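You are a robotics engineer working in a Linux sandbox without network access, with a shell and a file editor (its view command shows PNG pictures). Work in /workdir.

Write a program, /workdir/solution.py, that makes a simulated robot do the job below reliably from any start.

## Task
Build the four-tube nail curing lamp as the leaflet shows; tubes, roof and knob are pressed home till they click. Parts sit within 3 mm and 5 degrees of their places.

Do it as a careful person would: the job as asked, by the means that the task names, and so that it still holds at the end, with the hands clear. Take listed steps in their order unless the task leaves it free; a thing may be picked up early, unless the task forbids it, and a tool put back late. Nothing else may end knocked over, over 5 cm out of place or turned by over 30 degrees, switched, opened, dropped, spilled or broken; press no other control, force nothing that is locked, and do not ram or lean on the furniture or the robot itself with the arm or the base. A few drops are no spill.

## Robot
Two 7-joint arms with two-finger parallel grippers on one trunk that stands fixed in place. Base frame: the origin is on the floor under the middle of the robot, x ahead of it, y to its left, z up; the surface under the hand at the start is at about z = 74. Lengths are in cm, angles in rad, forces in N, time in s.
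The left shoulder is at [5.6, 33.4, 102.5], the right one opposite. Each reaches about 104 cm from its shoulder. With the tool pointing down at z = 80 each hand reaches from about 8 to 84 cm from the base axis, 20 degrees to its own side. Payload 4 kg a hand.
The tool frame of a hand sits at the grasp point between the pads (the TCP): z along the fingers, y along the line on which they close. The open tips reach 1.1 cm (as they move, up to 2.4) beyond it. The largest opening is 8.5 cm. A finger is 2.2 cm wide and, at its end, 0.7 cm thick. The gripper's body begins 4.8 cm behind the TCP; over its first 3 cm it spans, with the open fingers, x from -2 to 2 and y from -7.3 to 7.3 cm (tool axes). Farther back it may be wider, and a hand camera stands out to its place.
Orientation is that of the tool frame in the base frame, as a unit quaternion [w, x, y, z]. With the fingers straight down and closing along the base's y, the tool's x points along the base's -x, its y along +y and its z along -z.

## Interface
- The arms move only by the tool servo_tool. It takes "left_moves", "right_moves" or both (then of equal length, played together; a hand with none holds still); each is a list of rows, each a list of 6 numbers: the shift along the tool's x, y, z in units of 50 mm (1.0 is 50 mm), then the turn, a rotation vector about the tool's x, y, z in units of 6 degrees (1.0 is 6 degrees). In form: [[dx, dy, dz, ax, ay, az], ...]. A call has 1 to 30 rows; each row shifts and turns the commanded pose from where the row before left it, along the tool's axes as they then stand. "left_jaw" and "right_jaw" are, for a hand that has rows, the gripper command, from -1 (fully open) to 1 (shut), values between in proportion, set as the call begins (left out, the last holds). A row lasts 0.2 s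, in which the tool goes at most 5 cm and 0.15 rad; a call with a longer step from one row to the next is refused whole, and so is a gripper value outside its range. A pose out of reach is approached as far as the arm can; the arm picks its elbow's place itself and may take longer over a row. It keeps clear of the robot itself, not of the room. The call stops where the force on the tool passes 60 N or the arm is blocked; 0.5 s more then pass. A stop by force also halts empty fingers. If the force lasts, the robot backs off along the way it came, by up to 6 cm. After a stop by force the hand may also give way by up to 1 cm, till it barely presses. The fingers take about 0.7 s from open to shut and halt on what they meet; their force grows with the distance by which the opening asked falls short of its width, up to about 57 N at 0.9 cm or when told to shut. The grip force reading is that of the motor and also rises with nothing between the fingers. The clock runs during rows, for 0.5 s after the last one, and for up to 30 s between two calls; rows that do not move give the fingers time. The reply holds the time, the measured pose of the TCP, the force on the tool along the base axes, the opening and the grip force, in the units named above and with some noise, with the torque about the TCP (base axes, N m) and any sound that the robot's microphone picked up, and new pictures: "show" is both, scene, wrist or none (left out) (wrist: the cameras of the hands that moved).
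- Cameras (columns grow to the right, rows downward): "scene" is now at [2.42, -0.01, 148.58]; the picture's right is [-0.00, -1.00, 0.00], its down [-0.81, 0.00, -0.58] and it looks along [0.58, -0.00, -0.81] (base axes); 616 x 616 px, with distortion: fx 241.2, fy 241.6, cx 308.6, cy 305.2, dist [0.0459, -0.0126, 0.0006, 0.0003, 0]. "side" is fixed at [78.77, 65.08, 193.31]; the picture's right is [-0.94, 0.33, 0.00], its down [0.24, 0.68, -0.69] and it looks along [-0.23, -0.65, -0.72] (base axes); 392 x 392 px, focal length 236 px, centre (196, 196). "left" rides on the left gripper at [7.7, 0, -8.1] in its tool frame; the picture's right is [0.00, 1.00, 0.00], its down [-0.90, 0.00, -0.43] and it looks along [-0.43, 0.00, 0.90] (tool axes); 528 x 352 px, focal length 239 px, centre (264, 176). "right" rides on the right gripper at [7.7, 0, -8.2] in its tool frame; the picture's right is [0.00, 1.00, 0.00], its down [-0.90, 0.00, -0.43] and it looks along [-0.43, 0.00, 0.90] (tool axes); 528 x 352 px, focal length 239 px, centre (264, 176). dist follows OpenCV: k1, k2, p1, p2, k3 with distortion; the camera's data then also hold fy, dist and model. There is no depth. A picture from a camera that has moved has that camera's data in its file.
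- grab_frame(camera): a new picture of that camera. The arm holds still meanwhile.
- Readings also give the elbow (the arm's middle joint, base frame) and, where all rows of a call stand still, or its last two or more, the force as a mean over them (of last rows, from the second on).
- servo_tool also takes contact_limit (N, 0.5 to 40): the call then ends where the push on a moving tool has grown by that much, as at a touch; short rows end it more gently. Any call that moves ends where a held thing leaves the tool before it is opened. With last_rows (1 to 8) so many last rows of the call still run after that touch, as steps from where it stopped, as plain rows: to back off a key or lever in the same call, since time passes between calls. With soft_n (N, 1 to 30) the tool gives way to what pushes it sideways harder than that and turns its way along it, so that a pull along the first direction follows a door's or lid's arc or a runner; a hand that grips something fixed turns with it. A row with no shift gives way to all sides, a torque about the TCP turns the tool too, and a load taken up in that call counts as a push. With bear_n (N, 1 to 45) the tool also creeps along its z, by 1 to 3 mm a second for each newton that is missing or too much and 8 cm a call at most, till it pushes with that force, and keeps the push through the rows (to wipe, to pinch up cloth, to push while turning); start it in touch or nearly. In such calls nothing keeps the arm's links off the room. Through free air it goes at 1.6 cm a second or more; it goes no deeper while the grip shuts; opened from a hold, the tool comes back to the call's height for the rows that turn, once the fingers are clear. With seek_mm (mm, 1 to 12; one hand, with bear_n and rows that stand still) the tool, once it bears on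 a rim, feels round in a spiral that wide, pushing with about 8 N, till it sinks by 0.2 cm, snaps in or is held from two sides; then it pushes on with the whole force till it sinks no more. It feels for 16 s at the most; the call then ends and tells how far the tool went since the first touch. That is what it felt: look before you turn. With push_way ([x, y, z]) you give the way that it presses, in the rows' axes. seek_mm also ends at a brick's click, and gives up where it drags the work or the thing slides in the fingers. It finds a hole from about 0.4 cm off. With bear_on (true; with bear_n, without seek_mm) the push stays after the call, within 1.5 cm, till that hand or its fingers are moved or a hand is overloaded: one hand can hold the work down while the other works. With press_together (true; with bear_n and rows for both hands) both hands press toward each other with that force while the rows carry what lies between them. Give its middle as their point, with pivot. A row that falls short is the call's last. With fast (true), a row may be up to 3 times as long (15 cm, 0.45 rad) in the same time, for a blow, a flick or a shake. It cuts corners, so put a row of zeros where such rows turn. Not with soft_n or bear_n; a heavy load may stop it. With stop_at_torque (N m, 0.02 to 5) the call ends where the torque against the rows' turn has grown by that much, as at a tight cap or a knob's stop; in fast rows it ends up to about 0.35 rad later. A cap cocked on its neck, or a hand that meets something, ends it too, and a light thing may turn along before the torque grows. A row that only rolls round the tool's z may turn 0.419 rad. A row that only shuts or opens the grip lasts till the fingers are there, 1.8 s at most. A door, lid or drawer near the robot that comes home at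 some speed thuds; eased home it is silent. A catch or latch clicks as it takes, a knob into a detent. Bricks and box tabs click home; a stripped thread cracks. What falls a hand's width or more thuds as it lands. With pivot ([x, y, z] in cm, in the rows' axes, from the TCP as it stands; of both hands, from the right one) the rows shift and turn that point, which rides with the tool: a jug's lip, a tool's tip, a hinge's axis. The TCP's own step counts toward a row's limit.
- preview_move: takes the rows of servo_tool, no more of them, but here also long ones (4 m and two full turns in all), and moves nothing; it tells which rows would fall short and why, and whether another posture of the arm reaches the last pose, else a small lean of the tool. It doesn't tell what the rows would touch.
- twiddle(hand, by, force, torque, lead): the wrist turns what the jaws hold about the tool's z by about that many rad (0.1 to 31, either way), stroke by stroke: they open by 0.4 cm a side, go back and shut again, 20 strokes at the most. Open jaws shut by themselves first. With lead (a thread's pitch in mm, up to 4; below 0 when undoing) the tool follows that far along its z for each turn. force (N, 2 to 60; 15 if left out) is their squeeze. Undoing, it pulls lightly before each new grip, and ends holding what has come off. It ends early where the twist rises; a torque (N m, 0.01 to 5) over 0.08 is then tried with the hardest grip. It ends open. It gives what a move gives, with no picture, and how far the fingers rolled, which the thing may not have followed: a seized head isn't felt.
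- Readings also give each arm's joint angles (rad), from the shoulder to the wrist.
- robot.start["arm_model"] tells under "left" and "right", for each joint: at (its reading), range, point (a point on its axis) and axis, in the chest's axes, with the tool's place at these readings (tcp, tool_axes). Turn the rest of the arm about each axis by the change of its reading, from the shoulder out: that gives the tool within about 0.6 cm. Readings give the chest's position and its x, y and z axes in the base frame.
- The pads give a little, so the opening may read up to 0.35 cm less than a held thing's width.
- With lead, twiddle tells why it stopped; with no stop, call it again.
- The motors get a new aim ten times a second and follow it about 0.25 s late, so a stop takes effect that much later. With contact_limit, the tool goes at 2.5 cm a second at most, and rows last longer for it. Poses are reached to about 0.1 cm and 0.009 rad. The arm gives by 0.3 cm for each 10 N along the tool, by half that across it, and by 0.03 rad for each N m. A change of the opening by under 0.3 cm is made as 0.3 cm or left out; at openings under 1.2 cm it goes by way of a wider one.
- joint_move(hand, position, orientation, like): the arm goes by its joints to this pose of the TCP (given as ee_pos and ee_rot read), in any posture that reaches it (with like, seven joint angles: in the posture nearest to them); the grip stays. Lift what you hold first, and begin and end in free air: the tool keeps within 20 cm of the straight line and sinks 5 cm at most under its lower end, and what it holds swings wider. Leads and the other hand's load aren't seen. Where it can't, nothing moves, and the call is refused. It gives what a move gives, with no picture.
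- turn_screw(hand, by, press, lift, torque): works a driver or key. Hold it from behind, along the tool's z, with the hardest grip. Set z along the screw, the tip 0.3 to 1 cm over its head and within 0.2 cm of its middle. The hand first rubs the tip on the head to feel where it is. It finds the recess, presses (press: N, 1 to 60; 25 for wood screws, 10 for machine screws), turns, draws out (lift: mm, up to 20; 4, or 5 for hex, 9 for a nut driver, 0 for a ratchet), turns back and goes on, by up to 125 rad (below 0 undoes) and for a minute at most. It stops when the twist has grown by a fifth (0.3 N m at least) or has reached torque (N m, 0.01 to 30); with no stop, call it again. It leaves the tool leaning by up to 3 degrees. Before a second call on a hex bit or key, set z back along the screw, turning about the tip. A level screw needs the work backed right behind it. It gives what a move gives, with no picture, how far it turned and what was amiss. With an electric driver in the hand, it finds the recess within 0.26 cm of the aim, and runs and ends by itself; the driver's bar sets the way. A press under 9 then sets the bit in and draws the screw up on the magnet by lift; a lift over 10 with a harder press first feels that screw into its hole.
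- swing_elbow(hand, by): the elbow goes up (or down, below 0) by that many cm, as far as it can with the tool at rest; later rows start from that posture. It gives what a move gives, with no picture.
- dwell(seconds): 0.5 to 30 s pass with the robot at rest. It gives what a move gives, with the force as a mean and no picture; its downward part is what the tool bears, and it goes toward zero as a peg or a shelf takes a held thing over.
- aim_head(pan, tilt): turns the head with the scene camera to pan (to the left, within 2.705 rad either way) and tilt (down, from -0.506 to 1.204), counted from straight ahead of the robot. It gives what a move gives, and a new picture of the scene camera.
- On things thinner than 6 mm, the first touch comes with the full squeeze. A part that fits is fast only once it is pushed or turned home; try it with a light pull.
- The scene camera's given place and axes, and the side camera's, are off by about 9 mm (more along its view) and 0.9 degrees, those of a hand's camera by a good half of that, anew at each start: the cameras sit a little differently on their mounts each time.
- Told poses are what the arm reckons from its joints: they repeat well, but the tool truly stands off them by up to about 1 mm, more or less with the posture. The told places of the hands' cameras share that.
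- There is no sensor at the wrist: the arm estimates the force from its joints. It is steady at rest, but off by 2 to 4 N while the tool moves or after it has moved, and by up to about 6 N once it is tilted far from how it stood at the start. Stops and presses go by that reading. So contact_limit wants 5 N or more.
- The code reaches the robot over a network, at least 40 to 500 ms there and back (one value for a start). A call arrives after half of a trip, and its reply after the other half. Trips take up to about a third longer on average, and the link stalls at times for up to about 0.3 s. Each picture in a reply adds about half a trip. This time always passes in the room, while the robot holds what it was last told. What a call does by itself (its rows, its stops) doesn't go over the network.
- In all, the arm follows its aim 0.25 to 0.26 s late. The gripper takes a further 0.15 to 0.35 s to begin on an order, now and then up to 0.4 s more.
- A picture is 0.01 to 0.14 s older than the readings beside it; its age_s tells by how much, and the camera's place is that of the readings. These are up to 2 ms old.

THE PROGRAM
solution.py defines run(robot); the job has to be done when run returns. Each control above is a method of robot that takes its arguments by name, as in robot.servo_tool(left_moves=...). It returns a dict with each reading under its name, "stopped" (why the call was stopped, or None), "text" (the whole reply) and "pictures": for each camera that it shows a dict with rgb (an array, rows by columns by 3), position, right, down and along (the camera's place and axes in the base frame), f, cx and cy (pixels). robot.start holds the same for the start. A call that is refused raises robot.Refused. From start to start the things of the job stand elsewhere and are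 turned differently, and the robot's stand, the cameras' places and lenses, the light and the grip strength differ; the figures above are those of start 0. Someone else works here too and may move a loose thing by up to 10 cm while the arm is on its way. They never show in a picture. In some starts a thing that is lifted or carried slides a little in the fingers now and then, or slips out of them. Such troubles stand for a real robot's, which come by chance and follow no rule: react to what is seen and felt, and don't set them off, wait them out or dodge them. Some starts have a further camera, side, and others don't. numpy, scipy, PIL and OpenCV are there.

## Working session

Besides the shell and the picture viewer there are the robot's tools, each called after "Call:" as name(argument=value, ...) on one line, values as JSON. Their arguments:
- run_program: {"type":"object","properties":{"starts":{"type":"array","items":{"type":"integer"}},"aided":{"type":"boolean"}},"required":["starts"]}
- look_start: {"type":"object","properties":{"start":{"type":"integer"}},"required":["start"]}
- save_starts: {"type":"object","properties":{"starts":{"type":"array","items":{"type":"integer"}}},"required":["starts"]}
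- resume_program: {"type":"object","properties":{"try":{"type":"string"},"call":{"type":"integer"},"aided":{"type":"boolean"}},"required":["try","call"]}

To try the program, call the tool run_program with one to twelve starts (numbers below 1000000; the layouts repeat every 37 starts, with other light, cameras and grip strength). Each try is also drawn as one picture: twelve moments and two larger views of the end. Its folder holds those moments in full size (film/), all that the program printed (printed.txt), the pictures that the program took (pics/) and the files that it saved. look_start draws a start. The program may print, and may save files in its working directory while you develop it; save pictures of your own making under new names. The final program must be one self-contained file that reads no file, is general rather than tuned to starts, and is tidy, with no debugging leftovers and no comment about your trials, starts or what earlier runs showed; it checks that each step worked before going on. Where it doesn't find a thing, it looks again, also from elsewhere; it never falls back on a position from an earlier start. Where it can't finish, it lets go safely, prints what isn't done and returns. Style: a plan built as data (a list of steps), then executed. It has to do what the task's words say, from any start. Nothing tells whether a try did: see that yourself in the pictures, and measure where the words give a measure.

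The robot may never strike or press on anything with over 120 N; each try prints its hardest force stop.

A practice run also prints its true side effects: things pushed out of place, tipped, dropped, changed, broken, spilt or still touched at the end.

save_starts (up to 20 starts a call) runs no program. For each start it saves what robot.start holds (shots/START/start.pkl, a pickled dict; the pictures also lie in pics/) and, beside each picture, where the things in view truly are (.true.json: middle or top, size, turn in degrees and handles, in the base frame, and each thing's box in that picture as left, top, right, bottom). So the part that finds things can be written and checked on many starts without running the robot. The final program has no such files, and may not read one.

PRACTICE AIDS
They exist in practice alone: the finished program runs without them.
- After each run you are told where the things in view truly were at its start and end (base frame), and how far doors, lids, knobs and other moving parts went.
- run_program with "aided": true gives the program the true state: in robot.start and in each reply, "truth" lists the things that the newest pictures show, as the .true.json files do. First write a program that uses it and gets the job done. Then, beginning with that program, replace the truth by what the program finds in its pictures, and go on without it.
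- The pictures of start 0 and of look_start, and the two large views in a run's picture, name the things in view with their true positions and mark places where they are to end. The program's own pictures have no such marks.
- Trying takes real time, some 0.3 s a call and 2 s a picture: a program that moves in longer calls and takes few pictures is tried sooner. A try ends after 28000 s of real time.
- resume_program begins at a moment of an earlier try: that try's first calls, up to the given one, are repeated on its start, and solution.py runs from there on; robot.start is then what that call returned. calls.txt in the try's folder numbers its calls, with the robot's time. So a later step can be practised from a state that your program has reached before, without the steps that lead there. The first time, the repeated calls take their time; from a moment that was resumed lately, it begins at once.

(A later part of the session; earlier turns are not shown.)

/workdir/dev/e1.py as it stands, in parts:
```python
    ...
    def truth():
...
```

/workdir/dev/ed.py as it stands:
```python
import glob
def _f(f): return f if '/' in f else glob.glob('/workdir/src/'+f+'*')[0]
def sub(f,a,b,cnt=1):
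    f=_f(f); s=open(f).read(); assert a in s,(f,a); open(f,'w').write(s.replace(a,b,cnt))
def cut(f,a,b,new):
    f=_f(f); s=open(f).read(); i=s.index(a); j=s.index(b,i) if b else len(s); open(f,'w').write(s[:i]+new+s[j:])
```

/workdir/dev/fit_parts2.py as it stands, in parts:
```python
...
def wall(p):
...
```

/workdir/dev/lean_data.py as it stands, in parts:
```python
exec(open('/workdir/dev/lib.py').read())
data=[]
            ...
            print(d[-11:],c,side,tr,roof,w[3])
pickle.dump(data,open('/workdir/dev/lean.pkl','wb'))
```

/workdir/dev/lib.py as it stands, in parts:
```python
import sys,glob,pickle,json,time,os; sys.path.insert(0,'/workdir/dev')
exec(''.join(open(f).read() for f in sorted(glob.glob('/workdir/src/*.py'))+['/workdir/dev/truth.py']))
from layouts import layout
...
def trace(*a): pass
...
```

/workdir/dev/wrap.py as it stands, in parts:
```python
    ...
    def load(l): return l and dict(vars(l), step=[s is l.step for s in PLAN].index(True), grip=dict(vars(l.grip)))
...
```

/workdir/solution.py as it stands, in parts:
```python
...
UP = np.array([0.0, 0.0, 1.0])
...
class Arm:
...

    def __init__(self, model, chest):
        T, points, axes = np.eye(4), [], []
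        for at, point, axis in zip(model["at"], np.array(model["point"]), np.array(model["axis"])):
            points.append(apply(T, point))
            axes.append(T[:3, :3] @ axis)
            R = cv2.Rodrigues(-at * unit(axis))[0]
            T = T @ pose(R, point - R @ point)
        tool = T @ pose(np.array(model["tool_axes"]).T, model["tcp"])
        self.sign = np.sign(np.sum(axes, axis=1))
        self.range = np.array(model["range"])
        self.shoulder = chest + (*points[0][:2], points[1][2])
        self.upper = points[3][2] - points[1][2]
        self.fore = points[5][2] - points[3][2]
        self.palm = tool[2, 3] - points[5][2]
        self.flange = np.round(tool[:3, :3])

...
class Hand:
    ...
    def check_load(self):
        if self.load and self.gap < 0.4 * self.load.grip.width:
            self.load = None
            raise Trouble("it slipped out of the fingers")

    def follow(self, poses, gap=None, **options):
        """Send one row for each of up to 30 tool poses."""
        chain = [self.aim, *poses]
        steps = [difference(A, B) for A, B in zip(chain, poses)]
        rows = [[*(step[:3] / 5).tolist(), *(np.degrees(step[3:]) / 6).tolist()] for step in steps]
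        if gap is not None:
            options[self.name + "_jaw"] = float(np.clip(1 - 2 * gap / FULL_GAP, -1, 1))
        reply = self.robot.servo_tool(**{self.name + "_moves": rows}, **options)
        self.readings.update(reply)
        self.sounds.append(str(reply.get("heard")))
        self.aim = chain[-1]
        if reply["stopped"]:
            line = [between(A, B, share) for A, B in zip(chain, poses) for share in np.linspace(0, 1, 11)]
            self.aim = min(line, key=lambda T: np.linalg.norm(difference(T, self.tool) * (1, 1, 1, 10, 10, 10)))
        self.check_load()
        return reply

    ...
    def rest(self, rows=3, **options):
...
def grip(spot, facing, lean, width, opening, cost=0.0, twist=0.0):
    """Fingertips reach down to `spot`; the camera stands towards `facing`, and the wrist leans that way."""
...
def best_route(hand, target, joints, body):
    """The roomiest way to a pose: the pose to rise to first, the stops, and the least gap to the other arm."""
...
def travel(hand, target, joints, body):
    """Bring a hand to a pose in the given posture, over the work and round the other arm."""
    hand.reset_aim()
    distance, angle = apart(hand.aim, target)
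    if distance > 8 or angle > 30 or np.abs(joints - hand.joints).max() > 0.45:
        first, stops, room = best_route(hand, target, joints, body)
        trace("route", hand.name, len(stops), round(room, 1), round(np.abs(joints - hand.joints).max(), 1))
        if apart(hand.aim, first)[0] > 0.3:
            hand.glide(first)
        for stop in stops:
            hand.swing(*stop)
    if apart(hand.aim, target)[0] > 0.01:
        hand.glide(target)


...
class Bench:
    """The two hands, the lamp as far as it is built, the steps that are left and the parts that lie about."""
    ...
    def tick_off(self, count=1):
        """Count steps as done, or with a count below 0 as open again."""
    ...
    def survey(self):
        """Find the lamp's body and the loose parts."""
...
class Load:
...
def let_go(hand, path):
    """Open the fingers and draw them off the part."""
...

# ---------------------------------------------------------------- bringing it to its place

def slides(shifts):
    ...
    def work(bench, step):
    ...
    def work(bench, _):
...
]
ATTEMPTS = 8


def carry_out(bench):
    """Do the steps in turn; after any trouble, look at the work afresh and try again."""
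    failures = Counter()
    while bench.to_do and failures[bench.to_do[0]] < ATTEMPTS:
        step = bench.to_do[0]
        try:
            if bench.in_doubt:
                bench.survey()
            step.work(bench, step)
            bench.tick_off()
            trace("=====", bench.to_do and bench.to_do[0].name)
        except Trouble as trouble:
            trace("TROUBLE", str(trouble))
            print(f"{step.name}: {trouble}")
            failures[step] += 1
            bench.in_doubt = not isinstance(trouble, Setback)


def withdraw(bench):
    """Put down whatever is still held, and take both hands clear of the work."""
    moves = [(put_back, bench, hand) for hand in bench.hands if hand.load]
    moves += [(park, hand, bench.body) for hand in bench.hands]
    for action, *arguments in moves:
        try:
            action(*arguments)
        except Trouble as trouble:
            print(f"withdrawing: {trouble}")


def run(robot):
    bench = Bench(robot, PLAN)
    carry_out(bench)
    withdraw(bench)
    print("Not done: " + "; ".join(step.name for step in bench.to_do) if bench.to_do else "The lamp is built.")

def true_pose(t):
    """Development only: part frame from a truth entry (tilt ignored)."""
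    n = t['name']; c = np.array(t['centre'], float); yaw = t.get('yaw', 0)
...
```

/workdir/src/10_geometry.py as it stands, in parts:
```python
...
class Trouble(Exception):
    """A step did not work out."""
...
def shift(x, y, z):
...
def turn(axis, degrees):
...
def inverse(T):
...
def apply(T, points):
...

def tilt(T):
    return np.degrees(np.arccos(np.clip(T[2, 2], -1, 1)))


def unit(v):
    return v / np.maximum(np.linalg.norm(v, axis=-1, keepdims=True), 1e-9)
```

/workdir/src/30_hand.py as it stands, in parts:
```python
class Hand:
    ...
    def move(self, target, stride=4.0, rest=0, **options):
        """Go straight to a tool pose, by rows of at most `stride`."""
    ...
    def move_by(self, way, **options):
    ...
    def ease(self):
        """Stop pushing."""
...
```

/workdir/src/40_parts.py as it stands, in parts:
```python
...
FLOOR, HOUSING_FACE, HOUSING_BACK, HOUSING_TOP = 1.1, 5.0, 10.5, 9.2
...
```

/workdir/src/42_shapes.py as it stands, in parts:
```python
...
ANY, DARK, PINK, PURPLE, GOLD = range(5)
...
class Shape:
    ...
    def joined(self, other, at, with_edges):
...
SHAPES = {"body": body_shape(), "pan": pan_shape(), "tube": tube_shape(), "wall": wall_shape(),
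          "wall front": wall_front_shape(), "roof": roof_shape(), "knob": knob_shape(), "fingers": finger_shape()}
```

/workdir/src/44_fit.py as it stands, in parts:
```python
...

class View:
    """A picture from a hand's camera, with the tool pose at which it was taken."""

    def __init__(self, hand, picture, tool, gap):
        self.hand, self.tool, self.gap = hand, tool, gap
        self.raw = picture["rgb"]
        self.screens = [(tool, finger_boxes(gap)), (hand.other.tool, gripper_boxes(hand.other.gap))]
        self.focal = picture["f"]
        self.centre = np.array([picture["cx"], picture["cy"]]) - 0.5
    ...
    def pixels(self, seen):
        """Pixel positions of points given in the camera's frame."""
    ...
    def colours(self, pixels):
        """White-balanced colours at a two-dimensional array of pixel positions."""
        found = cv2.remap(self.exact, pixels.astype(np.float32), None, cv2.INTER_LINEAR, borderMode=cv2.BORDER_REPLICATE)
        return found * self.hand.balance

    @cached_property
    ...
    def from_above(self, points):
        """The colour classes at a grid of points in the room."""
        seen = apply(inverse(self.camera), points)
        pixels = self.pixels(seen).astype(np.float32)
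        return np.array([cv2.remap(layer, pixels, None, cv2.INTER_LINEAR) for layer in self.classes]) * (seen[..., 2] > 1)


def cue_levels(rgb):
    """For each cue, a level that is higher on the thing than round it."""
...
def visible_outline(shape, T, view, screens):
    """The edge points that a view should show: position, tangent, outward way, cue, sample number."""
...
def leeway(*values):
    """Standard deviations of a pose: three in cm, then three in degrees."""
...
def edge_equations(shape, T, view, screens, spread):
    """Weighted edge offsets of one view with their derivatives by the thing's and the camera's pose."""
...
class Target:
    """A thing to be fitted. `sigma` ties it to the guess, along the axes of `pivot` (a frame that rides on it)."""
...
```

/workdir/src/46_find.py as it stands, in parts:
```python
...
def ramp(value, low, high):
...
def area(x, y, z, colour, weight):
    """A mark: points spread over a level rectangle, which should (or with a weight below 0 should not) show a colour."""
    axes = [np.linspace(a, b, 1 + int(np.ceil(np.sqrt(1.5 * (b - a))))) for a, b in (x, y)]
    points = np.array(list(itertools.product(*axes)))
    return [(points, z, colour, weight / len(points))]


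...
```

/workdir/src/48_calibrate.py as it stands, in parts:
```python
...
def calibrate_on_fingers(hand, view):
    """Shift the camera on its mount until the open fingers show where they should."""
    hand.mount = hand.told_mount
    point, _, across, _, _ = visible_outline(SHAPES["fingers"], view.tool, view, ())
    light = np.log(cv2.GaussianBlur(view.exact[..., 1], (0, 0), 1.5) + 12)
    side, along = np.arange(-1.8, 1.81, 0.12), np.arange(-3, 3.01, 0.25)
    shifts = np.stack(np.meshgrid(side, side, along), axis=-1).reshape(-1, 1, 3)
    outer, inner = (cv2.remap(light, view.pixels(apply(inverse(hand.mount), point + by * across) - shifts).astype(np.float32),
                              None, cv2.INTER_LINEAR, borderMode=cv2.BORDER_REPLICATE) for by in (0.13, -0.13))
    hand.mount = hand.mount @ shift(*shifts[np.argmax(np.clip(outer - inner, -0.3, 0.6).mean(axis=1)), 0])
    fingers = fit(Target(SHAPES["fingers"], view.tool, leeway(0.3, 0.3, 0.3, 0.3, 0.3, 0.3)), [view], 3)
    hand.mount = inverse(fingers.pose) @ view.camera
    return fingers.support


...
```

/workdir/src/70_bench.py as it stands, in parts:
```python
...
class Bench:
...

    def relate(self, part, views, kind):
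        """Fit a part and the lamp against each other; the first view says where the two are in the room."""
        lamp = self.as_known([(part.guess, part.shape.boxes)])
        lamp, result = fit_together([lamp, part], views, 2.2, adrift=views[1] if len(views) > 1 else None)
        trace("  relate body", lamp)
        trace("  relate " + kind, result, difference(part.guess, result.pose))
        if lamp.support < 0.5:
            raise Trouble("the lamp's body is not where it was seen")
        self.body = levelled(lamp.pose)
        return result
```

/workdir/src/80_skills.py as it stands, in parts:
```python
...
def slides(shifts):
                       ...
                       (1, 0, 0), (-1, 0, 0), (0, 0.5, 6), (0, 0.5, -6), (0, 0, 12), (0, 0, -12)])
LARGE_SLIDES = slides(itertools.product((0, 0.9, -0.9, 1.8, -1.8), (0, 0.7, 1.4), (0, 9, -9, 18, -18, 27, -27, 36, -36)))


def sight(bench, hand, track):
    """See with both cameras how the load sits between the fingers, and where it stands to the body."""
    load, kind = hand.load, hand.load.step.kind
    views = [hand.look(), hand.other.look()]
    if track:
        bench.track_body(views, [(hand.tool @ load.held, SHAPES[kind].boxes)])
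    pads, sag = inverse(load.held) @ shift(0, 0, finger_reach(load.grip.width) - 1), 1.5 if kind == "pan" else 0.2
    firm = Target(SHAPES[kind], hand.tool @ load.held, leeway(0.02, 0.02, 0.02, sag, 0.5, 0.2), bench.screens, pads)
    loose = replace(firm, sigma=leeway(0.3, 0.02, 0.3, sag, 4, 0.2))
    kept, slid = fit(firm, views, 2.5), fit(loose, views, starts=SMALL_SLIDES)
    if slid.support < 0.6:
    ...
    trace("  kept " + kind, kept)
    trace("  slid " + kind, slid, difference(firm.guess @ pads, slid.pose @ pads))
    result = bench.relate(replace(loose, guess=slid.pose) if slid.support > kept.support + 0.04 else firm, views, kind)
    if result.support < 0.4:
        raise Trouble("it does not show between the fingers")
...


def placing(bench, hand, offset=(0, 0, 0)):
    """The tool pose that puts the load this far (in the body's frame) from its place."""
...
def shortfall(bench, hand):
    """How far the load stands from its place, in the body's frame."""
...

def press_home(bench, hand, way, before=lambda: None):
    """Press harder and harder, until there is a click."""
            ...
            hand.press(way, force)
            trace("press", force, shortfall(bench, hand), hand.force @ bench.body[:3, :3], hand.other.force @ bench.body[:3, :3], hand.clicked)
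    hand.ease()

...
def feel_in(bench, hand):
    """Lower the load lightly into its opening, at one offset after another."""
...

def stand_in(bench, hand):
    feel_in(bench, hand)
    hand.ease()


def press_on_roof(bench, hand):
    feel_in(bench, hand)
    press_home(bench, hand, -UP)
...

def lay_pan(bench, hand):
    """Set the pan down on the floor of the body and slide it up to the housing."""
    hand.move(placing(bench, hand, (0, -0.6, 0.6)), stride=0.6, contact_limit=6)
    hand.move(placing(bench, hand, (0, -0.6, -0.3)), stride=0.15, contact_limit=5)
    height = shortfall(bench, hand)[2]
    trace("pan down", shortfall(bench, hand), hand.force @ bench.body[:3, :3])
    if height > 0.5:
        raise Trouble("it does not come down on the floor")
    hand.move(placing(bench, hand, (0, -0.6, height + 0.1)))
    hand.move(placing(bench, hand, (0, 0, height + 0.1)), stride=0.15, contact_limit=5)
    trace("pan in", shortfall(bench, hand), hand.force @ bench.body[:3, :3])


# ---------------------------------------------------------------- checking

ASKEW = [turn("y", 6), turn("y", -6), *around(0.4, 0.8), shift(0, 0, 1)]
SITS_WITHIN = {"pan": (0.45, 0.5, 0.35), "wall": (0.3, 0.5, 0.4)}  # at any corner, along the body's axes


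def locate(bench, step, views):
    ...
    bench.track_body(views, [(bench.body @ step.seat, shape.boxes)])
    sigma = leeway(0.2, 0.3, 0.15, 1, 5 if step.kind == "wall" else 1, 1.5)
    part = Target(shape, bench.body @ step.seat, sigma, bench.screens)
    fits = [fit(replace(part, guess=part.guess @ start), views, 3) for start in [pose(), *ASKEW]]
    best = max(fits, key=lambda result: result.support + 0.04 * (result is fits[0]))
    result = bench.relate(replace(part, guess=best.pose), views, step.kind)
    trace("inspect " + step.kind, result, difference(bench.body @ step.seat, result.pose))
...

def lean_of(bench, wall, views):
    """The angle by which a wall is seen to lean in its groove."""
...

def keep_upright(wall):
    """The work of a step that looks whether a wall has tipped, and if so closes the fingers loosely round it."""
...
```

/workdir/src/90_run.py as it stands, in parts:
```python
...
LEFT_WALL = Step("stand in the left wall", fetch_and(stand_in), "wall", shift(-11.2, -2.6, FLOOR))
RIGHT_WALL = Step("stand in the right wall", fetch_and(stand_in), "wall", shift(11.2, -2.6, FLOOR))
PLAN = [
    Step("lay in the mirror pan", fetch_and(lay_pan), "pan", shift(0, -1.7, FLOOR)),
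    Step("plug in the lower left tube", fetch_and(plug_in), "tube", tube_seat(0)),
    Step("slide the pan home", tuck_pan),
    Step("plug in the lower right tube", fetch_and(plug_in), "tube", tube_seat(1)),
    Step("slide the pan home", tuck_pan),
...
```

View /workdir/pics/m.png

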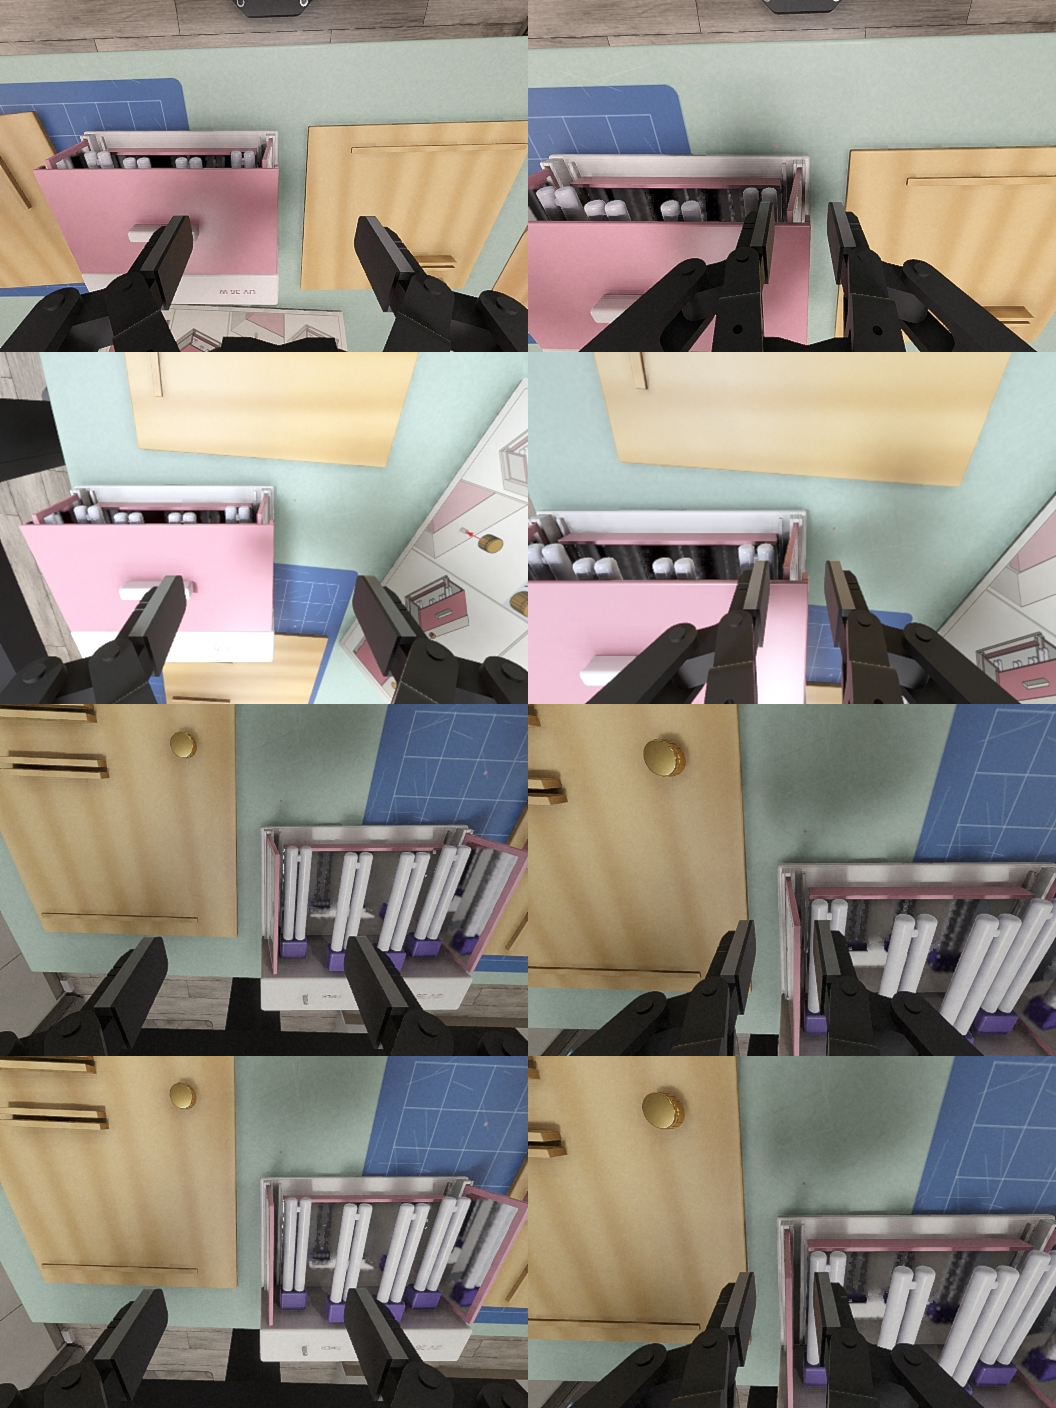

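```bash
cd /workdir; cat > dev/t_lean.py <<'E'
exec(open('/workdir/dev/lib.py').read())
D=pickle.load(open('/workdir/dev/lean.pkl','rb'))
def lamp(roof):
    L=SHAPES['body']
    for s in PLAN:
        if s.kind in('pan','tube') or (s.kind=='roof' and roof): L=L.joined(SHAPES[s.kind],s.seat[:3,3],False)
    return L
L={r:lamp(r) for r in (False,True)}
def scores(e,inn,out,lo,hi,edges):
    seat=shift(11.2*e['side'],-2.6,FLOOR); screens=[(e['body'],L[e['roof']].boxes)]
    def sup(a,al):
        T=e['body']@seat@turn('y',a)@shift(0,al,0); c=[];f=[]
        for v in e['views']:
            p,_,ac,cue,_=visible_outline(SHAPES['wall front'],T,v,screens+v.screens)
            if edges: f.append(edge_equations(SHAPES['wall front'],T,v,screens,1.5)[3])
            p,ac=p[cue==PINK],ac[cue==PINK]
            if not len(p): continue
            px=v.pixels(apply(inverse(v.camera)@T,np.array([p-inn*ac,p+out*ac])))
            r=ramp(cue_levels(v.colours(px))[PINK],lo,hi); c.append(r[0]-r[1])
        c=np.concatenate(c+[[]]); s=c.sum()/(len(c)+5)
        if edges: f=np.concatenate(f); s=s+edges*f.sum()/(len(f)+5)
        return s
    A=np.arange(-7,7.1,1); return A,np.array([max(sup(a,al) for al in (-.2,0,.1)) for a in A])
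for cfg in [(0.15,0.2,0.04,0.2,0),(0.15,0.25,0.08,0.3,0),(0.18,0.3,0.05,0.15,0),(0.15,0.2,0.04,0.2,1)]:
    M=[]
    for e in D:
        A,s=scores(e,*cfg); up=s[np.abs(A)<=2].max(); ok=(np.abs(A)>=4)&((A*e['side']<0)|(not e['roof'])); m=up-s[ok].max()
        M.append((m if e['truth'][1]<3 else -m,e['run'][-2:],e['call'],e['truth'][1],e['roof'],round(s.max(),2),A[np.argmax(s)]))
    M.sort(); print(cfg,'median %.2f'%np.median([m[0] for m in M]),'min top %.2f'%min(m[5] for m in M)); [print('   %.2f'%m[0],*m[1:]) for m in M[:5]]
E
time python dev/t_lean.py
```

```text
(0.15, 0.2, 0.04, 0.2, 0) median 0.68 min top 0.34
   0.08 51 484 6 True 0.5 6.0
   0.24 99 592 0 True 0.78 2.0
   0.31 41 327 4 False 0.34 -7.0
   0.38 41 471 6 True 0.63 5.0
   0.38 51 494 0 True 0.49 -1.0
(0.15, 0.25, 0.08, 0.3, 0) median 0.51 min top 0.25
   0.13 51 484 6 True 0.3 6.0
   0.23 51 494 0 True 0.3 0.0
   0.25 41 327 4 False 0.25 -7.0
   0.27 41 471 6 True 0.41 5.0
   0.31 86 323 6 False 0.32 -5.0
(0.18, 0.3, 0.05, 0.15, 0) median 0.68 min top 0.37
   0.08 51 484 6 True 0.66 7.0
   0.20 86 496 6 True 0.79 -5.0
   0.22 99 592 0 True 0.87 2.0
   0.31 41 356 4 False 0.97 -3.0
   0.32 99 462 2 False 0.93 -2.0
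(0.15, 0.2, 0.04, 0.2, 1) median 0.97 min top 0.77
   0.01 51 484 6 True 1.02 -4.0
   0.28 99 592 0 True 1.25 0.0
   0.43 99 598 6 True 1.24 -5.0
   0.43 41 471 6 True 1.26 5.0
   0.54 99 462 2 False 1.36 -2.0
real	0m36.073s
user	0m35.994s
sys	0m0.268s
```

```bash
cd /workdir; python - <<'E'
exec(open('/workdir/dev/ed.py').read())
cut('80','def lean_of(','def keep_upright','''def pink_contrast(shape, T, views, screens):
    """How plainly the pictures show pink just inside a thing's contour and none just outside it."""
    contrasts = [np.zeros(5)]
    for view in views:
        point, _, across, cue, _ = visible_outline(shape, T, view, screens + view.screens)
        if np.any(cue == PINK):
            pairs = np.array([point - 0.15 * across, point + 0.2 * across])[:, cue == PINK]
            colours = view.colours(view.pixels(apply(inverse(view.camera) @ T, pairs)))
            inner, outer = ramp(cue_levels(colours)[PINK], 0.04, 0.2)
            contrasts.append(inner - outer)
    return np.concatenate(contrasts).mean()


def lean_of(bench, wall, views):
    """The angle by which a wall is seen to lean in its groove."""
    own = SHAPES["wall"].boxes[0] + wall.seat[:3, 3]
    screens = [(bench.body, np.array([box for box in bench.lamp.boxes if not np.allclose(box, own)]))]
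    contrast, angle = max(
        (pink_contrast(SHAPES["wall front"], bench.body @ wall.seat @ turn("y", angle) @ shift(0, along, 0), views, screens), angle)
        for angle in np.arange(-7, 7.1, 0.5) for along in (-0.2, 0, 0.1))
    trace("lean", angle, round(contrast, 2))
    if contrast < 0.2:
        raise Trouble("it does not show in its groove")
    return angle


''')
sub('80','''def stand_in(bench, hand):
    feel_in(bench, hand)
    hand.ease()
''','''def stand_in(bench, hand):
    """Lower a wall into its groove, take the strain off it and centre it along the groove."""
    feel_in(bench, hand)
    across, _, down = (hand.tool - hand.aim)[:3, 3] @ bench.body[:3, :3]
    hand.move_by(bench.body[:3, :3] @ (across, 0.05 - shortfall(bench, hand)[1], down), stride=0.1)
    trace("stood", shortfall(bench, hand), hand.force @ bench.body[:3, :3])
''')
cut('80','def lay_pan(','# ---------------------------------------------------------------- checking','''def lay_pan(bench, hand):
    """Set the pan down between the rails on the floor of the body and slide it up to the housing."""
    for aside in (0, 0.22, -0.22, 0.44, -0.44):
        hand.move(placing(bench, hand, (aside, -0.6, 0.8)), stride=0.6, contact_limit=6)
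        hand.move(placing(bench, hand, (aside, -0.6, -0.3)), stride=0.15, contact_limit=5)
        height = shortfall(bench, hand)[2]
        trace("pan down", shortfall(bench, hand), hand.force @ bench.body[:3, :3])
        if height < 0.28:
            hand.move(placing(bench, hand, (aside, -0.6, height + 0.1)))
            hand.move(placing(bench, hand, (aside, 0, height + 0.1)), stride=0.15, contact_limit=5)
            trace("pan in", shortfall(bench, hand), hand.force @ bench.body[:3, :3])
            return
        hand.move(placing(bench, hand, (aside, -0.6, height + 0.6)), stride=0.4)
    raise Trouble("it does not come down on the floor")


''')
sub('80','''SITS_WITHIN = {"pan": (0.45, 0.5, 0.35), "wall": (0.3, 0.5, 0.4)}  # at any corner, along the body's axes
''','''SETTLES = {"pan": leeway(0.2, 0.3, 0.1, 0.2, 1, 1.5), "wall": leeway(0.2, 0.3, 0.15, 1, 5, 1.5)}
SITS_WITHIN = {"pan": (0.55, 0.6, 0.5), "wall": (0.9, 0.55, 0.6)}  # at any corner, along the body's axes
''')
sub('80','''    sigma = leeway(0.2, 0.3, 0.15, 1, 5 if step.kind == "wall" else 1, 1.5)
    part = Target(shape, bench.body @ step.seat, sigma, bench.screens)
''','''    part = Target(shape, bench.body @ step.seat, SETTLES[step.kind], bench.screens)
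''')
E
cat > dev/t_lean2.py <<'E'
exec(open('/workdir/dev/lib.py').read())
D=pickle.load(open('/workdir/dev/lean.pkl','rb'))
class B: pass
out=[]
for e in D:
    b=B(); b.body=e['body']; b.lamp=SHAPES['body']
    for s in PLAN:
        if s.kind in('pan','tube','wall') or (s.kind=='roof' and e['roof']): b.lamp=b.lamp.joined(SHAPES[s.kind],s.seat[:3,3],False)
    out.append((e['truth'][1],lean_of(b,LEFT_WALL if e['side']<0 else RIGHT_WALL,e['views'])))
for t in sorted({o[0] for o in out}): print(t,[float(o[1]) for o in out if o[0]==t])
E
time python dev/t_lean2.py
```

```text
0 [0.5, 1.0, 1.0, 0.5, 1.5, 0.0, -0.5, -1.0, 0.5, 0.0, -0.5, 0.0, -0.5, 0.0, 0.5, -1.0, -0.5, 0.0, 0.5, 0.5, 0.5, 0.0, 0.5, 0.0, 1.0, 0.0, 0.5, -0.5, 1.5, 0.0]
2 [-2.0, -2.0]
4 [-7.0, -4.0, -4.5, -4.0]
6 [5.0, -5.5, 5.0, -6.0, -5.5, -5.5, -4.0, -5.0, 6.0, -6.0, -5.0, -6.0, -6.0, -4.0, -4.5, 5.0, -4.5, 5.5, -6.0, -5.5, -5.5, -5.0, -5.0, -5.5, 5.0, -5.5, 6.5, -5.5]
real	0m13.432s
user	0m13.380s
sys	0m0.244s
```

```bash
cd /workdir; python - <<'E'
exec(open('/workdir/dev/ed.py').read())
sub('30','''        if self.load and self.gap < 0.4 * self.load.grip.width:
            self.load = None
            raise Trouble("it slipped out of the fingers")
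''','''        if self.load and self.gap < 0.4 * self.load.grip.width:
            load, self.load = self.load, None
            self.rest(2, gap=load.grip.opening)
            raise Trouble("it slipped out of the fingers")
''')
sub('30','''        reply = self.robot.servo_tool(**{self.name + "_moves": rows}, **options)
''','''        try:
            reply = self.robot.servo_tool(**{self.name + "_moves": rows}, **options)
        except self.robot.Refused as refusal:
            raise Trouble(f"the {self.name} arm refused a move ({refusal})") from refusal
''')
sub('80','''# ---------------------------------------------------------------- bringing it to its place
''','''def lay_down(bench, hand):
    """Where the load cannot be put back: lower it on the spot until it touches, and let go."""
    start = hand.aim
    hand.move_by((bench.level - start[2, 3]) * UP, stride=1.5, contact_limit=6)
    let_go(hand, [start, start])


# ---------------------------------------------------------------- bringing it to its place
''')
cut('90','ATTEMPTS = 8',None,'''ATTEMPTS = 8
MISHAPS = Trouble, ValueError, cv2.error  # the last two come of pictures that show nothing to measure


def carry_out(bench):
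    """Do the steps in turn; after any trouble, look at the work afresh and try again."""
    failures = Counter()
    while bench.to_do and failures[bench.to_do[0]] < ATTEMPTS:
        step = bench.to_do[0]
        try:
            if bench.in_doubt:
                bench.survey()
            step.work(bench, step)
            bench.tick_off()
            trace("=====", bench.to_do and bench.to_do[0].name)
        except MISHAPS as mishap:
            trace("TROUBLE", str(mishap))
            print(f"{step.name}: {mishap}")
            failures[step] += 1
            bench.in_doubt = not isinstance(mishap, Setback)


def attempt(action, *arguments):
    try:
        action(*arguments)
    except MISHAPS as mishap:
        print(f"withdrawing: {mishap}")


def withdraw(bench):
    """Put down whatever is still held, and take both hands clear of the work."""
    for set_down in (put_back, lay_down):
        if bench.carrier:
            attempt(set_down, bench, bench.carrier)
    for hand in bench.hands * 2:
        attempt(park, hand, bench.body)


def run(robot):
    bench = Bench(robot, PLAN)
    carry_out(bench)
    withdraw(bench)
    print("Not done: " + "; ".join(step.name for step in bench.to_do) if bench.to_do else "The lamp is built.")
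''')
sub('60','''        first, stops, room = best_route(hand, target, joints, body)
        trace("route", hand.name, len(stops), round(room, 1), round(np.abs(joints - hand.joints).max(), 1))
''','''        first, stops, _ = best_route(hand, target, joints, body)
''')
E
cat > dev/final.py <<'E'
import glob,re,ast
s=''.join(open(f).read() for f in sorted(glob.glob('/workdir/src/*.py')))
s=''.join(l for l in s.splitlines(True) if not l.lstrip().startswith('trace('))
s=re.sub(r'\n+(# -{20,})',r'\n\n\n\1',s); s=re.sub(r'\n{4,}','\n\n\n',s)
t=ast.parse(s); open('/workdir/solution.py','w').write(s)
# unused names
names=[n.id for n in ast.walk(t) if isinstance(n,ast.Name) and isinstance(n.ctx,ast.Load)]+[n.attr for n in ast.walk(t) if isinstance(n,ast.Attribute) and isinstance(n.ctx,ast.Load)]
for n in ast.walk(t):
    if isinstance(n,(ast.FunctionDef,ast.ClassDef)) and n.name not in names and n.name not in('run','__init__'): print('unused def',n.name)
    if isinstance(n,ast.Attribute) and isinstance(n.ctx,ast.Store) and n.attr not in names: print('unused attr',n.attr)
    if isinstance(n,ast.FunctionDef):
        loads={m.id for m in ast.walk(n) if isinstance(m,ast.Name) and isinstance(m.ctx,ast.Load)}
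        for v in {m.id for m in ast.walk(n) if isinstance(m,ast.Name) and isinstance(m.ctx,ast.Store)}|{a.arg for a in n.args.args}:
            if v not in loads and v not in('_','self'): print('unused local',n.name,v)
for n in t.body:
    if isinstance(n,ast.Assign):
        for m in ast.walk(n):
            if isinstance(m,ast.Name) and isinstance(m.ctx,ast.Store) and m.id not in names: print('unused global',m.id)
print(len(s.splitlines()),'lines; longest',max(map(len,s.splitlines())), 'trace' in s)
for i,l in enumerate(s.splitlines()):
    if len(l)>120: print(i+1,len(l),l.strip()[:70])
E
python dev/final.py
```

```text
unused def tilt
unused local press_home bench
unused local relate kind
1877 lines; longest 132 False
611 121 found = cv2.remap(self.exact, pixels.astype(np.float32), None, cv2.INT
626 122 return np.array([cv2.remap(layer, pixels, None, cv2.INTER_LINEAR) for 
807 121 """A mark: points spread over a level rectangle, which should (or with
891 126 outer, inner = (cv2.remap(light, view.pixels(apply(inverse(hand.mount)
1422 121 LARGE_SLIDES = slides(itertools.product((0, 0.9, -0.9, 1.8, -1.8), (0,
1786 132 (pink_contrast(SHAPES["wall front"], bench.body @ wall.seat @ turn("y"
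```

```bash
cd /workdir; python - <<'E'
exec(open('/workdir/dev/ed.py').read())
sub('10','''def tilt(T):
    return np.degrees(np.arccos(np.clip(T[2, 2], -1, 1)))


''','')
open('/workdir/dev/truth.py','a').write('''def tilt(T): return np.degrees(np.arccos(np.clip(T[2, 2], -1, 1)))
''')
sub('80','def press_home(bench, hand,','def press_home(hand,')
sub('80','press_home(bench, hand,','press_home(hand,',9)
sub('80','''trace("press", force, shortfall(bench, hand), hand.force @ bench.body[:3, :3], hand.other.force @ bench.body[:3, :3], hand.clicked)''','''trace("press", force, shortfall(_S["bench"], hand), hand.force, hand.other.force, hand.clicked)''')
sub('70','def relate(self, part, views, kind):','def relate(self, part, views):')
sub('70','trace("  relate " + kind,','trace("  relate " + next(k for k, s in SHAPES.items() if s is part.shape),')
sub('80','else firm, views, kind)','else firm, views)')
sub('80','guess=best.pose), views, step.kind)','guess=best.pose), views)')
sub('44','''        found = cv2.remap(self.exact, pixels.astype(np.float32), None, cv2.INTER_LINEAR, borderMode=cv2.BORDER_REPLICATE)
        return found * self.hand.balance
''','''        return sampled(self.exact, pixels) * self.hand.balance
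''')
sub('44','''class View:''','''def sampled(image, pixels):
    return cv2.remap(image, pixels.astype(np.float32), None, cv2.INTER_LINEAR, borderMode=cv2.BORDER_REPLICATE)


class View:''')
sub('44','''        return np.array([cv2.remap(layer, pixels, None, cv2.INTER_LINEAR) for layer in self.classes]) * (seen[..., 2] > 1)
''','''        layers = [cv2.remap(layer, pixels, None, cv2.INTER_LINEAR) for layer in self.classes]
        return np.array(layers) * (seen[..., 2] > 1)
''')
sub('46','"""A mark: points spread over a level rectangle, which should (or with a weight below 0 should not) show a colour."""','"""A mark: points on a level rectangle, which should (or with a weight below 0 should not) show a colour."""')
sub('48','''    outer, inner = (cv2.remap(light, view.pixels(apply(inverse(hand.mount), point + by * across) - shifts).astype(np.float32),
                              None, cv2.INTER_LINEAR, borderMode=cv2.BORDER_REPLICATE) for by in (0.13, -0.13))
''','''    outer, inner = (sampled(light, view.pixels(apply(inverse(hand.mount), point + by * across) - shifts))
                    for by in (0.13, -0.13))
''')
sub('80','''LARGE_SLIDES = slides(itertools.product((0, 0.9, -0.9, 1.8, -1.8), (0, 0.7, 1.4), (0, 9, -9, 18, -18, 27, -27, 36, -36)))''','''LARGE_SLIDES = slides(itertools.product((0, 0.9, -0.9, 1.8, -1.8), (0, 0.7, 1.4), range(-36, 37, 9)))''')
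sub('80','''    contrast, angle = max(
        (pink_contrast(SHAPES["wall front"], bench.body @ wall.seat @ turn("y", angle) @ shift(0, along, 0), views, screens), angle)
        for angle in np.arange(-7, 7.1, 0.5) for along in (-0.2, 0, 0.1))
''','''    stands = [(bench.body @ wall.seat @ turn("y", angle) @ shift(0, along, 0), angle)
              for angle in np.arange(-7, 7.1, 0.5) for along in (-0.2, 0, 0.1)]
    contrast, angle = max((pink_contrast(SHAPES["wall front"], T, views, screens), angle) for T, angle in stands)
''')
sub('80','''range(-36, 37, 9)))''','''(0, 9, -9, 18, -18, 27, -27, 36, -36)))''')
sub('80','''LARGE_SLIDES = slides(itertools.product((0, 0.9, -0.9, 1.8, -1.8), (0, 0.7, 1.4), (0,''','''LARGE_SLIDES = slides(itertools.product((0, 0.9, -0.9, 1.8, -1.8), (0, 0.7, 1.4),
                                        (0,''')
E
python dev/final.py
```

```text
1878 lines; longest 120 False
```

Call:
run_program(starts=[185,186,187,190,191,193])

```text
start 185: the program ran to its end; ended at 837 s after 415 calls; force stops 0; side effects: none; picture: runs/035_start185/film.png
truly, at the start (base frame, cm): tube lamp body middle [46.7, 0.3, 79.1], turned 93.0 degrees; mirror pan middle [47.3, -32.5, 76.2], turned -25.0 degrees; mirror side wall middle [66.4, 35.2, 78.6], turned -91.0 degrees; mirror side wall middle [71.4, 35.2, 78.6], turned -91.0 degrees; plug-in lamp tube middle [54.2, 41.3, 75.8], turned -91.0 degrees; plug-in lamp tube middle [54.1, 35.8, 75.8], turned -91.0 degrees; plug-in lamp tube middle [54.1, 30.3, 75.8], turned -91.0 degrees; plug-in lamp tube middle [54.0, 24.8, 75.8], turned -91.0 degrees; lamp roof middle [73.5, -30.6, 75.8], turned -1.0 degrees; timer knob middle [68.8, 21.7, 75.6], turned -91.0 degrees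; lamp cover board middle [57.1, -28.2, 74.7], turned -88.0 degrees; lamp tube board middle [58.8, 30.8, 75.2], turned -91.0 degrees
truly, at the end (base frame, cm): tube lamp body middle [46.1, 0.8, 79.1], turned 95.0 degrees; mirror pan middle [47.8, 1.1, 75.9], turned 95.0 degrees; mirror side wall middle [49.6, -10.1, 78.9], turned -175.0 degrees; mirror side wall middle [47.8, 12.2, 78.9], turned -175.0 degrees; plug-in lamp tube middle [48.4, -7.1, 79.2], turned 95.0 degrees; plug-in lamp tube middle [47.0, 9.0, 79.2], turned 95.0 degrees; plug-in lamp tube middle [47.9, -1.7, 81.2], turned 95.0 degrees; plug-in lamp tube middle [47.5, 3.7, 81.2], turned 95.0 degrees; lamp roof middle [48.2, 1.0, 83.4], turned 95.0 degrees; timer knob middle [37.8, 7.2, 84.0], turned -146.0 degrees; purple towel middle [58.4, -56.7, 76.2], its own corners [[58.4, -49.2, 74.3], [46.9, -58.8, 74.9], [68.4, -63.3, 74.3], [55.9, -49.5, 79.7]], 29% lying open; lamp tube board middle [58.8, 30.8, 75.2], turned -91.0 degrees; lamp cover board middle [57.1, -28.2, 74.7], turned -88.0 degrees
check the right wall: it had tipped
check the right wall: it had tipped
The lamp is built.

start 186: the program ran to its end; ended at 1131 s after 528 calls; force stops 0; side effects: none; picture: runs/035_start186/film.png
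truly, at the start (base frame, cm): tube lamp body middle [60.0, 7.0, 79.1], turned -90.0 degrees; mirror pan middle [50.8, -22.5, 76.3], turned 79.0 degrees; mirror side wall middle [71.0, 41.0, 78.6], turned -90.0 degrees; mirror side wall middle [76.0, 41.0, 78.6], turned -90.0 degrees; plug-in lamp tube middle [58.7, 47.0, 75.8], turned -90.0 degrees; plug-in lamp tube middle [58.7, 41.5, 75.8], turned -90.0 degrees; plug-in lamp tube middle [58.7, 36.0, 75.8], turned -90.0 degrees; plug-in lamp tube middle [58.7, 30.5, 75.8], turned -90.0 degrees; lamp roof middle [78.0, -28.8, 75.8], turned 4.0 degrees; timer knob middle [73.5, 27.5, 75.6], turned -90.0 degrees; lamp tube board middle [63.5, 36.5, 75.2], turned -90.0 degrees
truly, at the end (base frame, cm): tube lamp body middle [59.5, 6.6, 79.1], turned -92.0 degrees; mirror pan middle [57.8, 6.6, 75.9], turned -92.0 degrees; mirror side wall middle [56.9, 17.7, 79.6], turned 178.0 degrees; mirror side wall middle [56.5, -4.8, 78.9], turned 178.0 degrees; plug-in lamp tube middle [58.2, 14.7, 79.2], turned -92.0 degrees; plug-in lamp tube middle [57.7, -1.5, 79.2], turned -92.0 degrees; plug-in lamp tube middle [58.0, 9.3, 81.2], turned -92.0 degrees; plug-in lamp tube middle [57.9, 3.9, 81.2], turned -92.0 degrees; lamp roof middle [57.5, 7.7, 83.4], turned 88.0 degrees; timer knob middle [67.1, -0.6, 84.0], turned -108.0 degrees; purple towel middle [63.4, -51.7, 76.2], its own corners [[63.4, -44.2, 74.3], [51.9, -53.8, 74.9], [73.4, -58.3, 74.3], [60.9, -44.5, 79.7]], 29% lying open; lamp tube board middle [63.5, 36.5, 75.2], turned -90.0 degrees
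check the left wall: it had tipped
check the left wall: it had tipped
check the left wall: it had tipped
check the left wall under the roof: the lamp's body is not where it was seen
check the left wall under the roof: the lamp's body is not where it was seen
check the left wall under the roof: the lamp's body is not where it was seen
check the left wall under the roof: the lamp's body is not where it was seen
check the left wall under the roof: the lamp's body is not where it was seen
check the left wall under the roof: the lamp's body is not where it was seen
check the left wall under the roof: the lamp's body is not where it was seen
check the left wall under the roof: the lamp's body is not where it was seen
Not done: check the left wall under the roof; check the right wall under the roof

start 187: the program ran to its end; ended at 923 s after 437 calls; force stops 0; side effects: none; picture: runs/035_start187/film.png
truly, at the start (base frame, cm): tube lamp body middle [50.0, 2.0, 79.1], turned -90.0 degrees; mirror pan middle [43.8, -28.9, 76.3], turned -85.0 degrees; mirror side wall middle [61.0, 36.0, 78.6], turned -90.0 degrees; mirror side wall middle [66.0, 36.0, 78.6], turned -90.0 degrees; plug-in lamp tube middle [48.7, 42.0, 75.8], turned -90.0 degrees; plug-in lamp tube middle [48.7, 36.5, 75.8], turned -90.0 degrees; plug-in lamp tube middle [48.7, 31.0, 75.8], turned -90.0 degrees; plug-in lamp tube middle [48.7, 25.5, 75.8], turned -90.0 degrees; lamp roof middle [58.3, -27.8, 76.2], turned -85.0 degrees; timer knob middle [63.5, 22.5, 75.6], turned -90.0 degrees; lamp tube board middle [53.5, 31.5, 75.2], turned -90.0 degrees; lamp cover board middle [51.2, -28.3, 74.7], turned -85.0 degrees; tube lamp leaflet middle [84.6, 1.8, 87.3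], turned -102.0 degrees
truly, at the end (base frame, cm): tube lamp body middle [49.9, 1.7, 79.1], turned -91.0 degrees; mirror pan middle [48.2, 1.7, 75.9], turned -91.0 degrees; mirror side wall middle [47.2, -9.5, 78.9], turned 179.0 degrees; mirror side wall middle [47.4, 12.9, 78.9], turned 179.0 degrees; plug-in lamp tube middle [48.5, 9.8, 79.2], turned -91.0 degrees; plug-in lamp tube middle [48.2, -6.4, 79.2], turned -91.0 degrees; plug-in lamp tube middle [48.4, 4.4, 81.2], turned -91.0 degrees; plug-in lamp tube middle [48.3, -1.0, 81.2], turned -91.0 degrees; lamp roof middle [47.8, 1.7, 83.4], turned -91.0 degrees; timer knob middle [57.6, -5.4, 84.0], turned -106.0 degrees; purple towel middle [53.4, -56.7, 76.2], its own corners [[53.4, -49.2, 74.3], [41.9, -58.8, 74.9], [63.4, -63.3, 74.3], [50.9, -49.5, 79.7]], 29% lying open; lamp tube board middle [53.5, 31.5, 75.2], turned -90.0 degrees; lamp cover board middle [51.2, -28.3, 74.7], turned -85.0 degrees
lay in the mirror pan: it slipped out of the fingers
check the left wall under the roof: it had tipped
The lamp is built.

start 190: the program ran to its end; ended at 748 s after 397 calls; force stops 0; side effects: none; picture: runs/035_start190/film.png
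truly, at the start (base frame, cm): tube lamp body middle [55.0, -8.0, 79.1], turned -90.0 degrees; mirror pan middle [45.8, -36.6, 76.3], turned -178.0 degrees; mirror side wall middle [66.0, 26.0, 78.6], turned -90.0 degrees; mirror side wall middle [71.0, 26.0, 78.6], turned -90.0 degrees; plug-in lamp tube middle [53.7, 32.0, 75.8], turned -90.0 degrees; plug-in lamp tube middle [53.7, 26.5, 75.8], turned -90.0 degrees; plug-in lamp tube middle [53.7, 21.0, 75.8], turned -90.0 degrees; plug-in lamp tube middle [53.7, 15.5, 75.8], turned -90.0 degrees; lamp roof middle [65.1, -38.4, 76.2], turned -93.0 degrees; timer knob middle [68.5, 12.5, 75.6], turned -90.0 degrees; lamp tube board middle [58.5, 21.5, 75.2], turned -90.0 degrees; lamp cover board middle [57.9, -38.0, 74.7], turned -93.0 degrees
truly, at the end (base frame, cm): tube lamp body middle [55.2, -8.3, 79.1], turned -91.0 degrees; mirror pan middle [53.5, -8.2, 75.9], turned -92.0 degrees; mirror side wall middle [52.3, -19.4, 78.9], turned 179.0 degrees; mirror side wall middle [52.9, 3.0, 78.9], turned 179.0 degrees; plug-in lamp tube middle [53.9, -0.1, 79.2], turned -91.0 degrees; plug-in lamp tube middle [53.4, -16.3, 79.2], turned -91.0 degrees; plug-in lamp tube middle [53.7, -5.5, 81.2], turned -91.0 degrees; plug-in lamp tube middle [53.6, -10.9, 81.2], turned -91.0 degrees; lamp roof middle [53.1, -8.2, 83.4], turned -92.0 degrees; timer knob middle [62.9, -15.5, 84.0], turned -129.0 degrees; lamp cover board middle [57.9, -38.2, 74.7], turned -92.0 degrees; purple towel middle [58.4, -66.7, 76.2], its own corners [[58.4, -59.2, 74.3], [46.9, -68.8, 74.9], [68.4, -73.3, 74.3], [55.9, -59.5, 79.7]], 29% lying open; lamp tube board middle [58.5, 21.5, 75.2], turned -90.0 degrees
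The lamp is built.

start 191: the program ran to its end; ended at 776 s after 399 calls; force stops 0; side effects: none; picture: runs/035_start191/film.png
truly, at the start (base frame, cm): tube lamp body middle [60.0, 2.0, 79.1], turned -90.0 degrees; mirror pan middle [50.8, -32.3, 76.2], turned 97.0 degrees; mirror side wall middle [71.0, 36.0, 78.6], turned -90.0 degrees; mirror side wall middle [76.0, 36.0, 78.6], turned -90.0 degrees; plug-in lamp tube middle [58.7, 42.0, 75.8], turned -90.0 degrees; plug-in lamp tube middle [58.7, 36.5, 75.8], turned -90.0 degrees; plug-in lamp tube middle [58.7, 31.0, 75.8], turned -90.0 degrees; plug-in lamp tube middle [58.7, 25.5, 75.8], turned -90.0 degrees; lamp roof middle [69.4, -27.4, 76.2], turned -90.0 degrees; timer knob middle [73.5, 22.5, 75.6], turned -90.0 degrees; lamp tube board middle [63.5, 31.5, 75.2], turned -90.0 degrees; lamp cover board middle [62.2, -27.5, 74.7], turned -90.0 degrees
truly, at the end (base frame, cm): tube lamp body middle [59.8, 1.7, 79.1], turned -91.0 degrees; mirror pan middle [58.1, 1.9, 75.9], turned -91.0 degrees; mirror side wall middle [57.4, 13.0, 78.9], turned 179.0 degrees; mirror side wall middle [56.9, -9.4, 78.9], turned 179.0 degrees; plug-in lamp tube middle [58.4, 9.8, 79.2], turned -91.0 degrees; plug-in lamp tube middle [58.0, -6.4, 79.2], turned -91.0 degrees; plug-in lamp tube middle [58.3, 4.4, 81.2], turned -91.0 degrees; plug-in lamp tube middle [58.1, -1.0, 81.2], turned -91.0 degrees; lamp roof middle [57.7, 1.8, 83.4], turned -91.0 degrees; timer knob middle [67.4, -5.5, 84.0], turned -108.0 degrees; purple towel middle [63.4, -56.7, 76.2], its own corners [[63.4, -49.2, 74.3], [51.9, -58.8, 74.9], [73.4, -63.3, 74.3], [60.9, -49.5, 79.7]], 29% lying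 open; lamp tube board middle [63.5, 31.5, 75.2], turned -90.0 degrees; lamp cover board middle [62.2, -27.5, 74.7], turned -90.0 degrees
The lamp is built.

start 193: the program ran to its end; ended at 952 s after 424 calls; force stops 0; side effects: none; picture: runs/035_start193/film.png
truly, at the start (base frame, cm): tube lamp body middle [60.0, -8.0, 79.1], turned -90.0 degrees; mirror pan middle [52.1, -35.8, 76.3], turned -123.0 degrees; mirror side wall middle [71.0, 26.0, 78.6], turned -90.0 degrees; mirror side wall middle [76.0, 26.0, 78.6], turned -90.0 degrees; plug-in lamp tube middle [58.7, 32.0, 75.8], turned -90.0 degrees; plug-in lamp tube middle [58.7, 26.5, 75.8], turned -90.0 degrees; plug-in lamp tube middle [58.7, 21.0, 75.8], turned -90.0 degrees; plug-in lamp tube middle [58.7, 15.5, 75.8], turned -90.0 degrees; lamp roof middle [70.9, -36.9, 76.2], turned -92.0 degrees; timer knob middle [73.5, 12.5, 75.6], turned -90.0 degrees; lamp tube board middle [63.5, 21.5, 75.2], turned -90.0 degrees
truly, at the end (base frame, cm): tube lamp body middle [60.6, -8.3, 79.1], turned -92.0 degrees; mirror pan middle [58.9, -8.2, 75.9], turned -92.0 degrees; mirror side wall middle [58.4, 3.0, 78.9], turned 178.0 degrees; mirror side wall middle [57.6, -19.4, 78.9], turned -2.0 degrees; plug-in lamp tube middle [59.3, -0.2, 79.2], turned -92.0 degrees; plug-in lamp tube middle [58.7, -16.4, 79.2], turned -92.0 degrees; plug-in lamp tube middle [59.1, -5.6, 81.2], turned -92.0 degrees; plug-in lamp tube middle [58.9, -11.0, 81.2], turned -92.0 degrees; lamp roof middle [58.5, -8.2, 83.4], turned -92.0 degrees; timer knob middle [68.1, -15.6, 84.0], turned -106.0 degrees; lamp cover board middle [63.7, -36.6, 74.7], turned -92.0 degrees; purple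 towel middle [63.4, -66.7, 76.2], its own corners [[63.4, -59.2, 74.3], [51.9, -68.8, 74.9], [73.4, -73.3, 74.3], [60.9, -59.5, 79.7]], 29% lying open
press on the roof: it slipped out of the fingers
check the right wall under the roof: it had tipped
The lamp is built.
```

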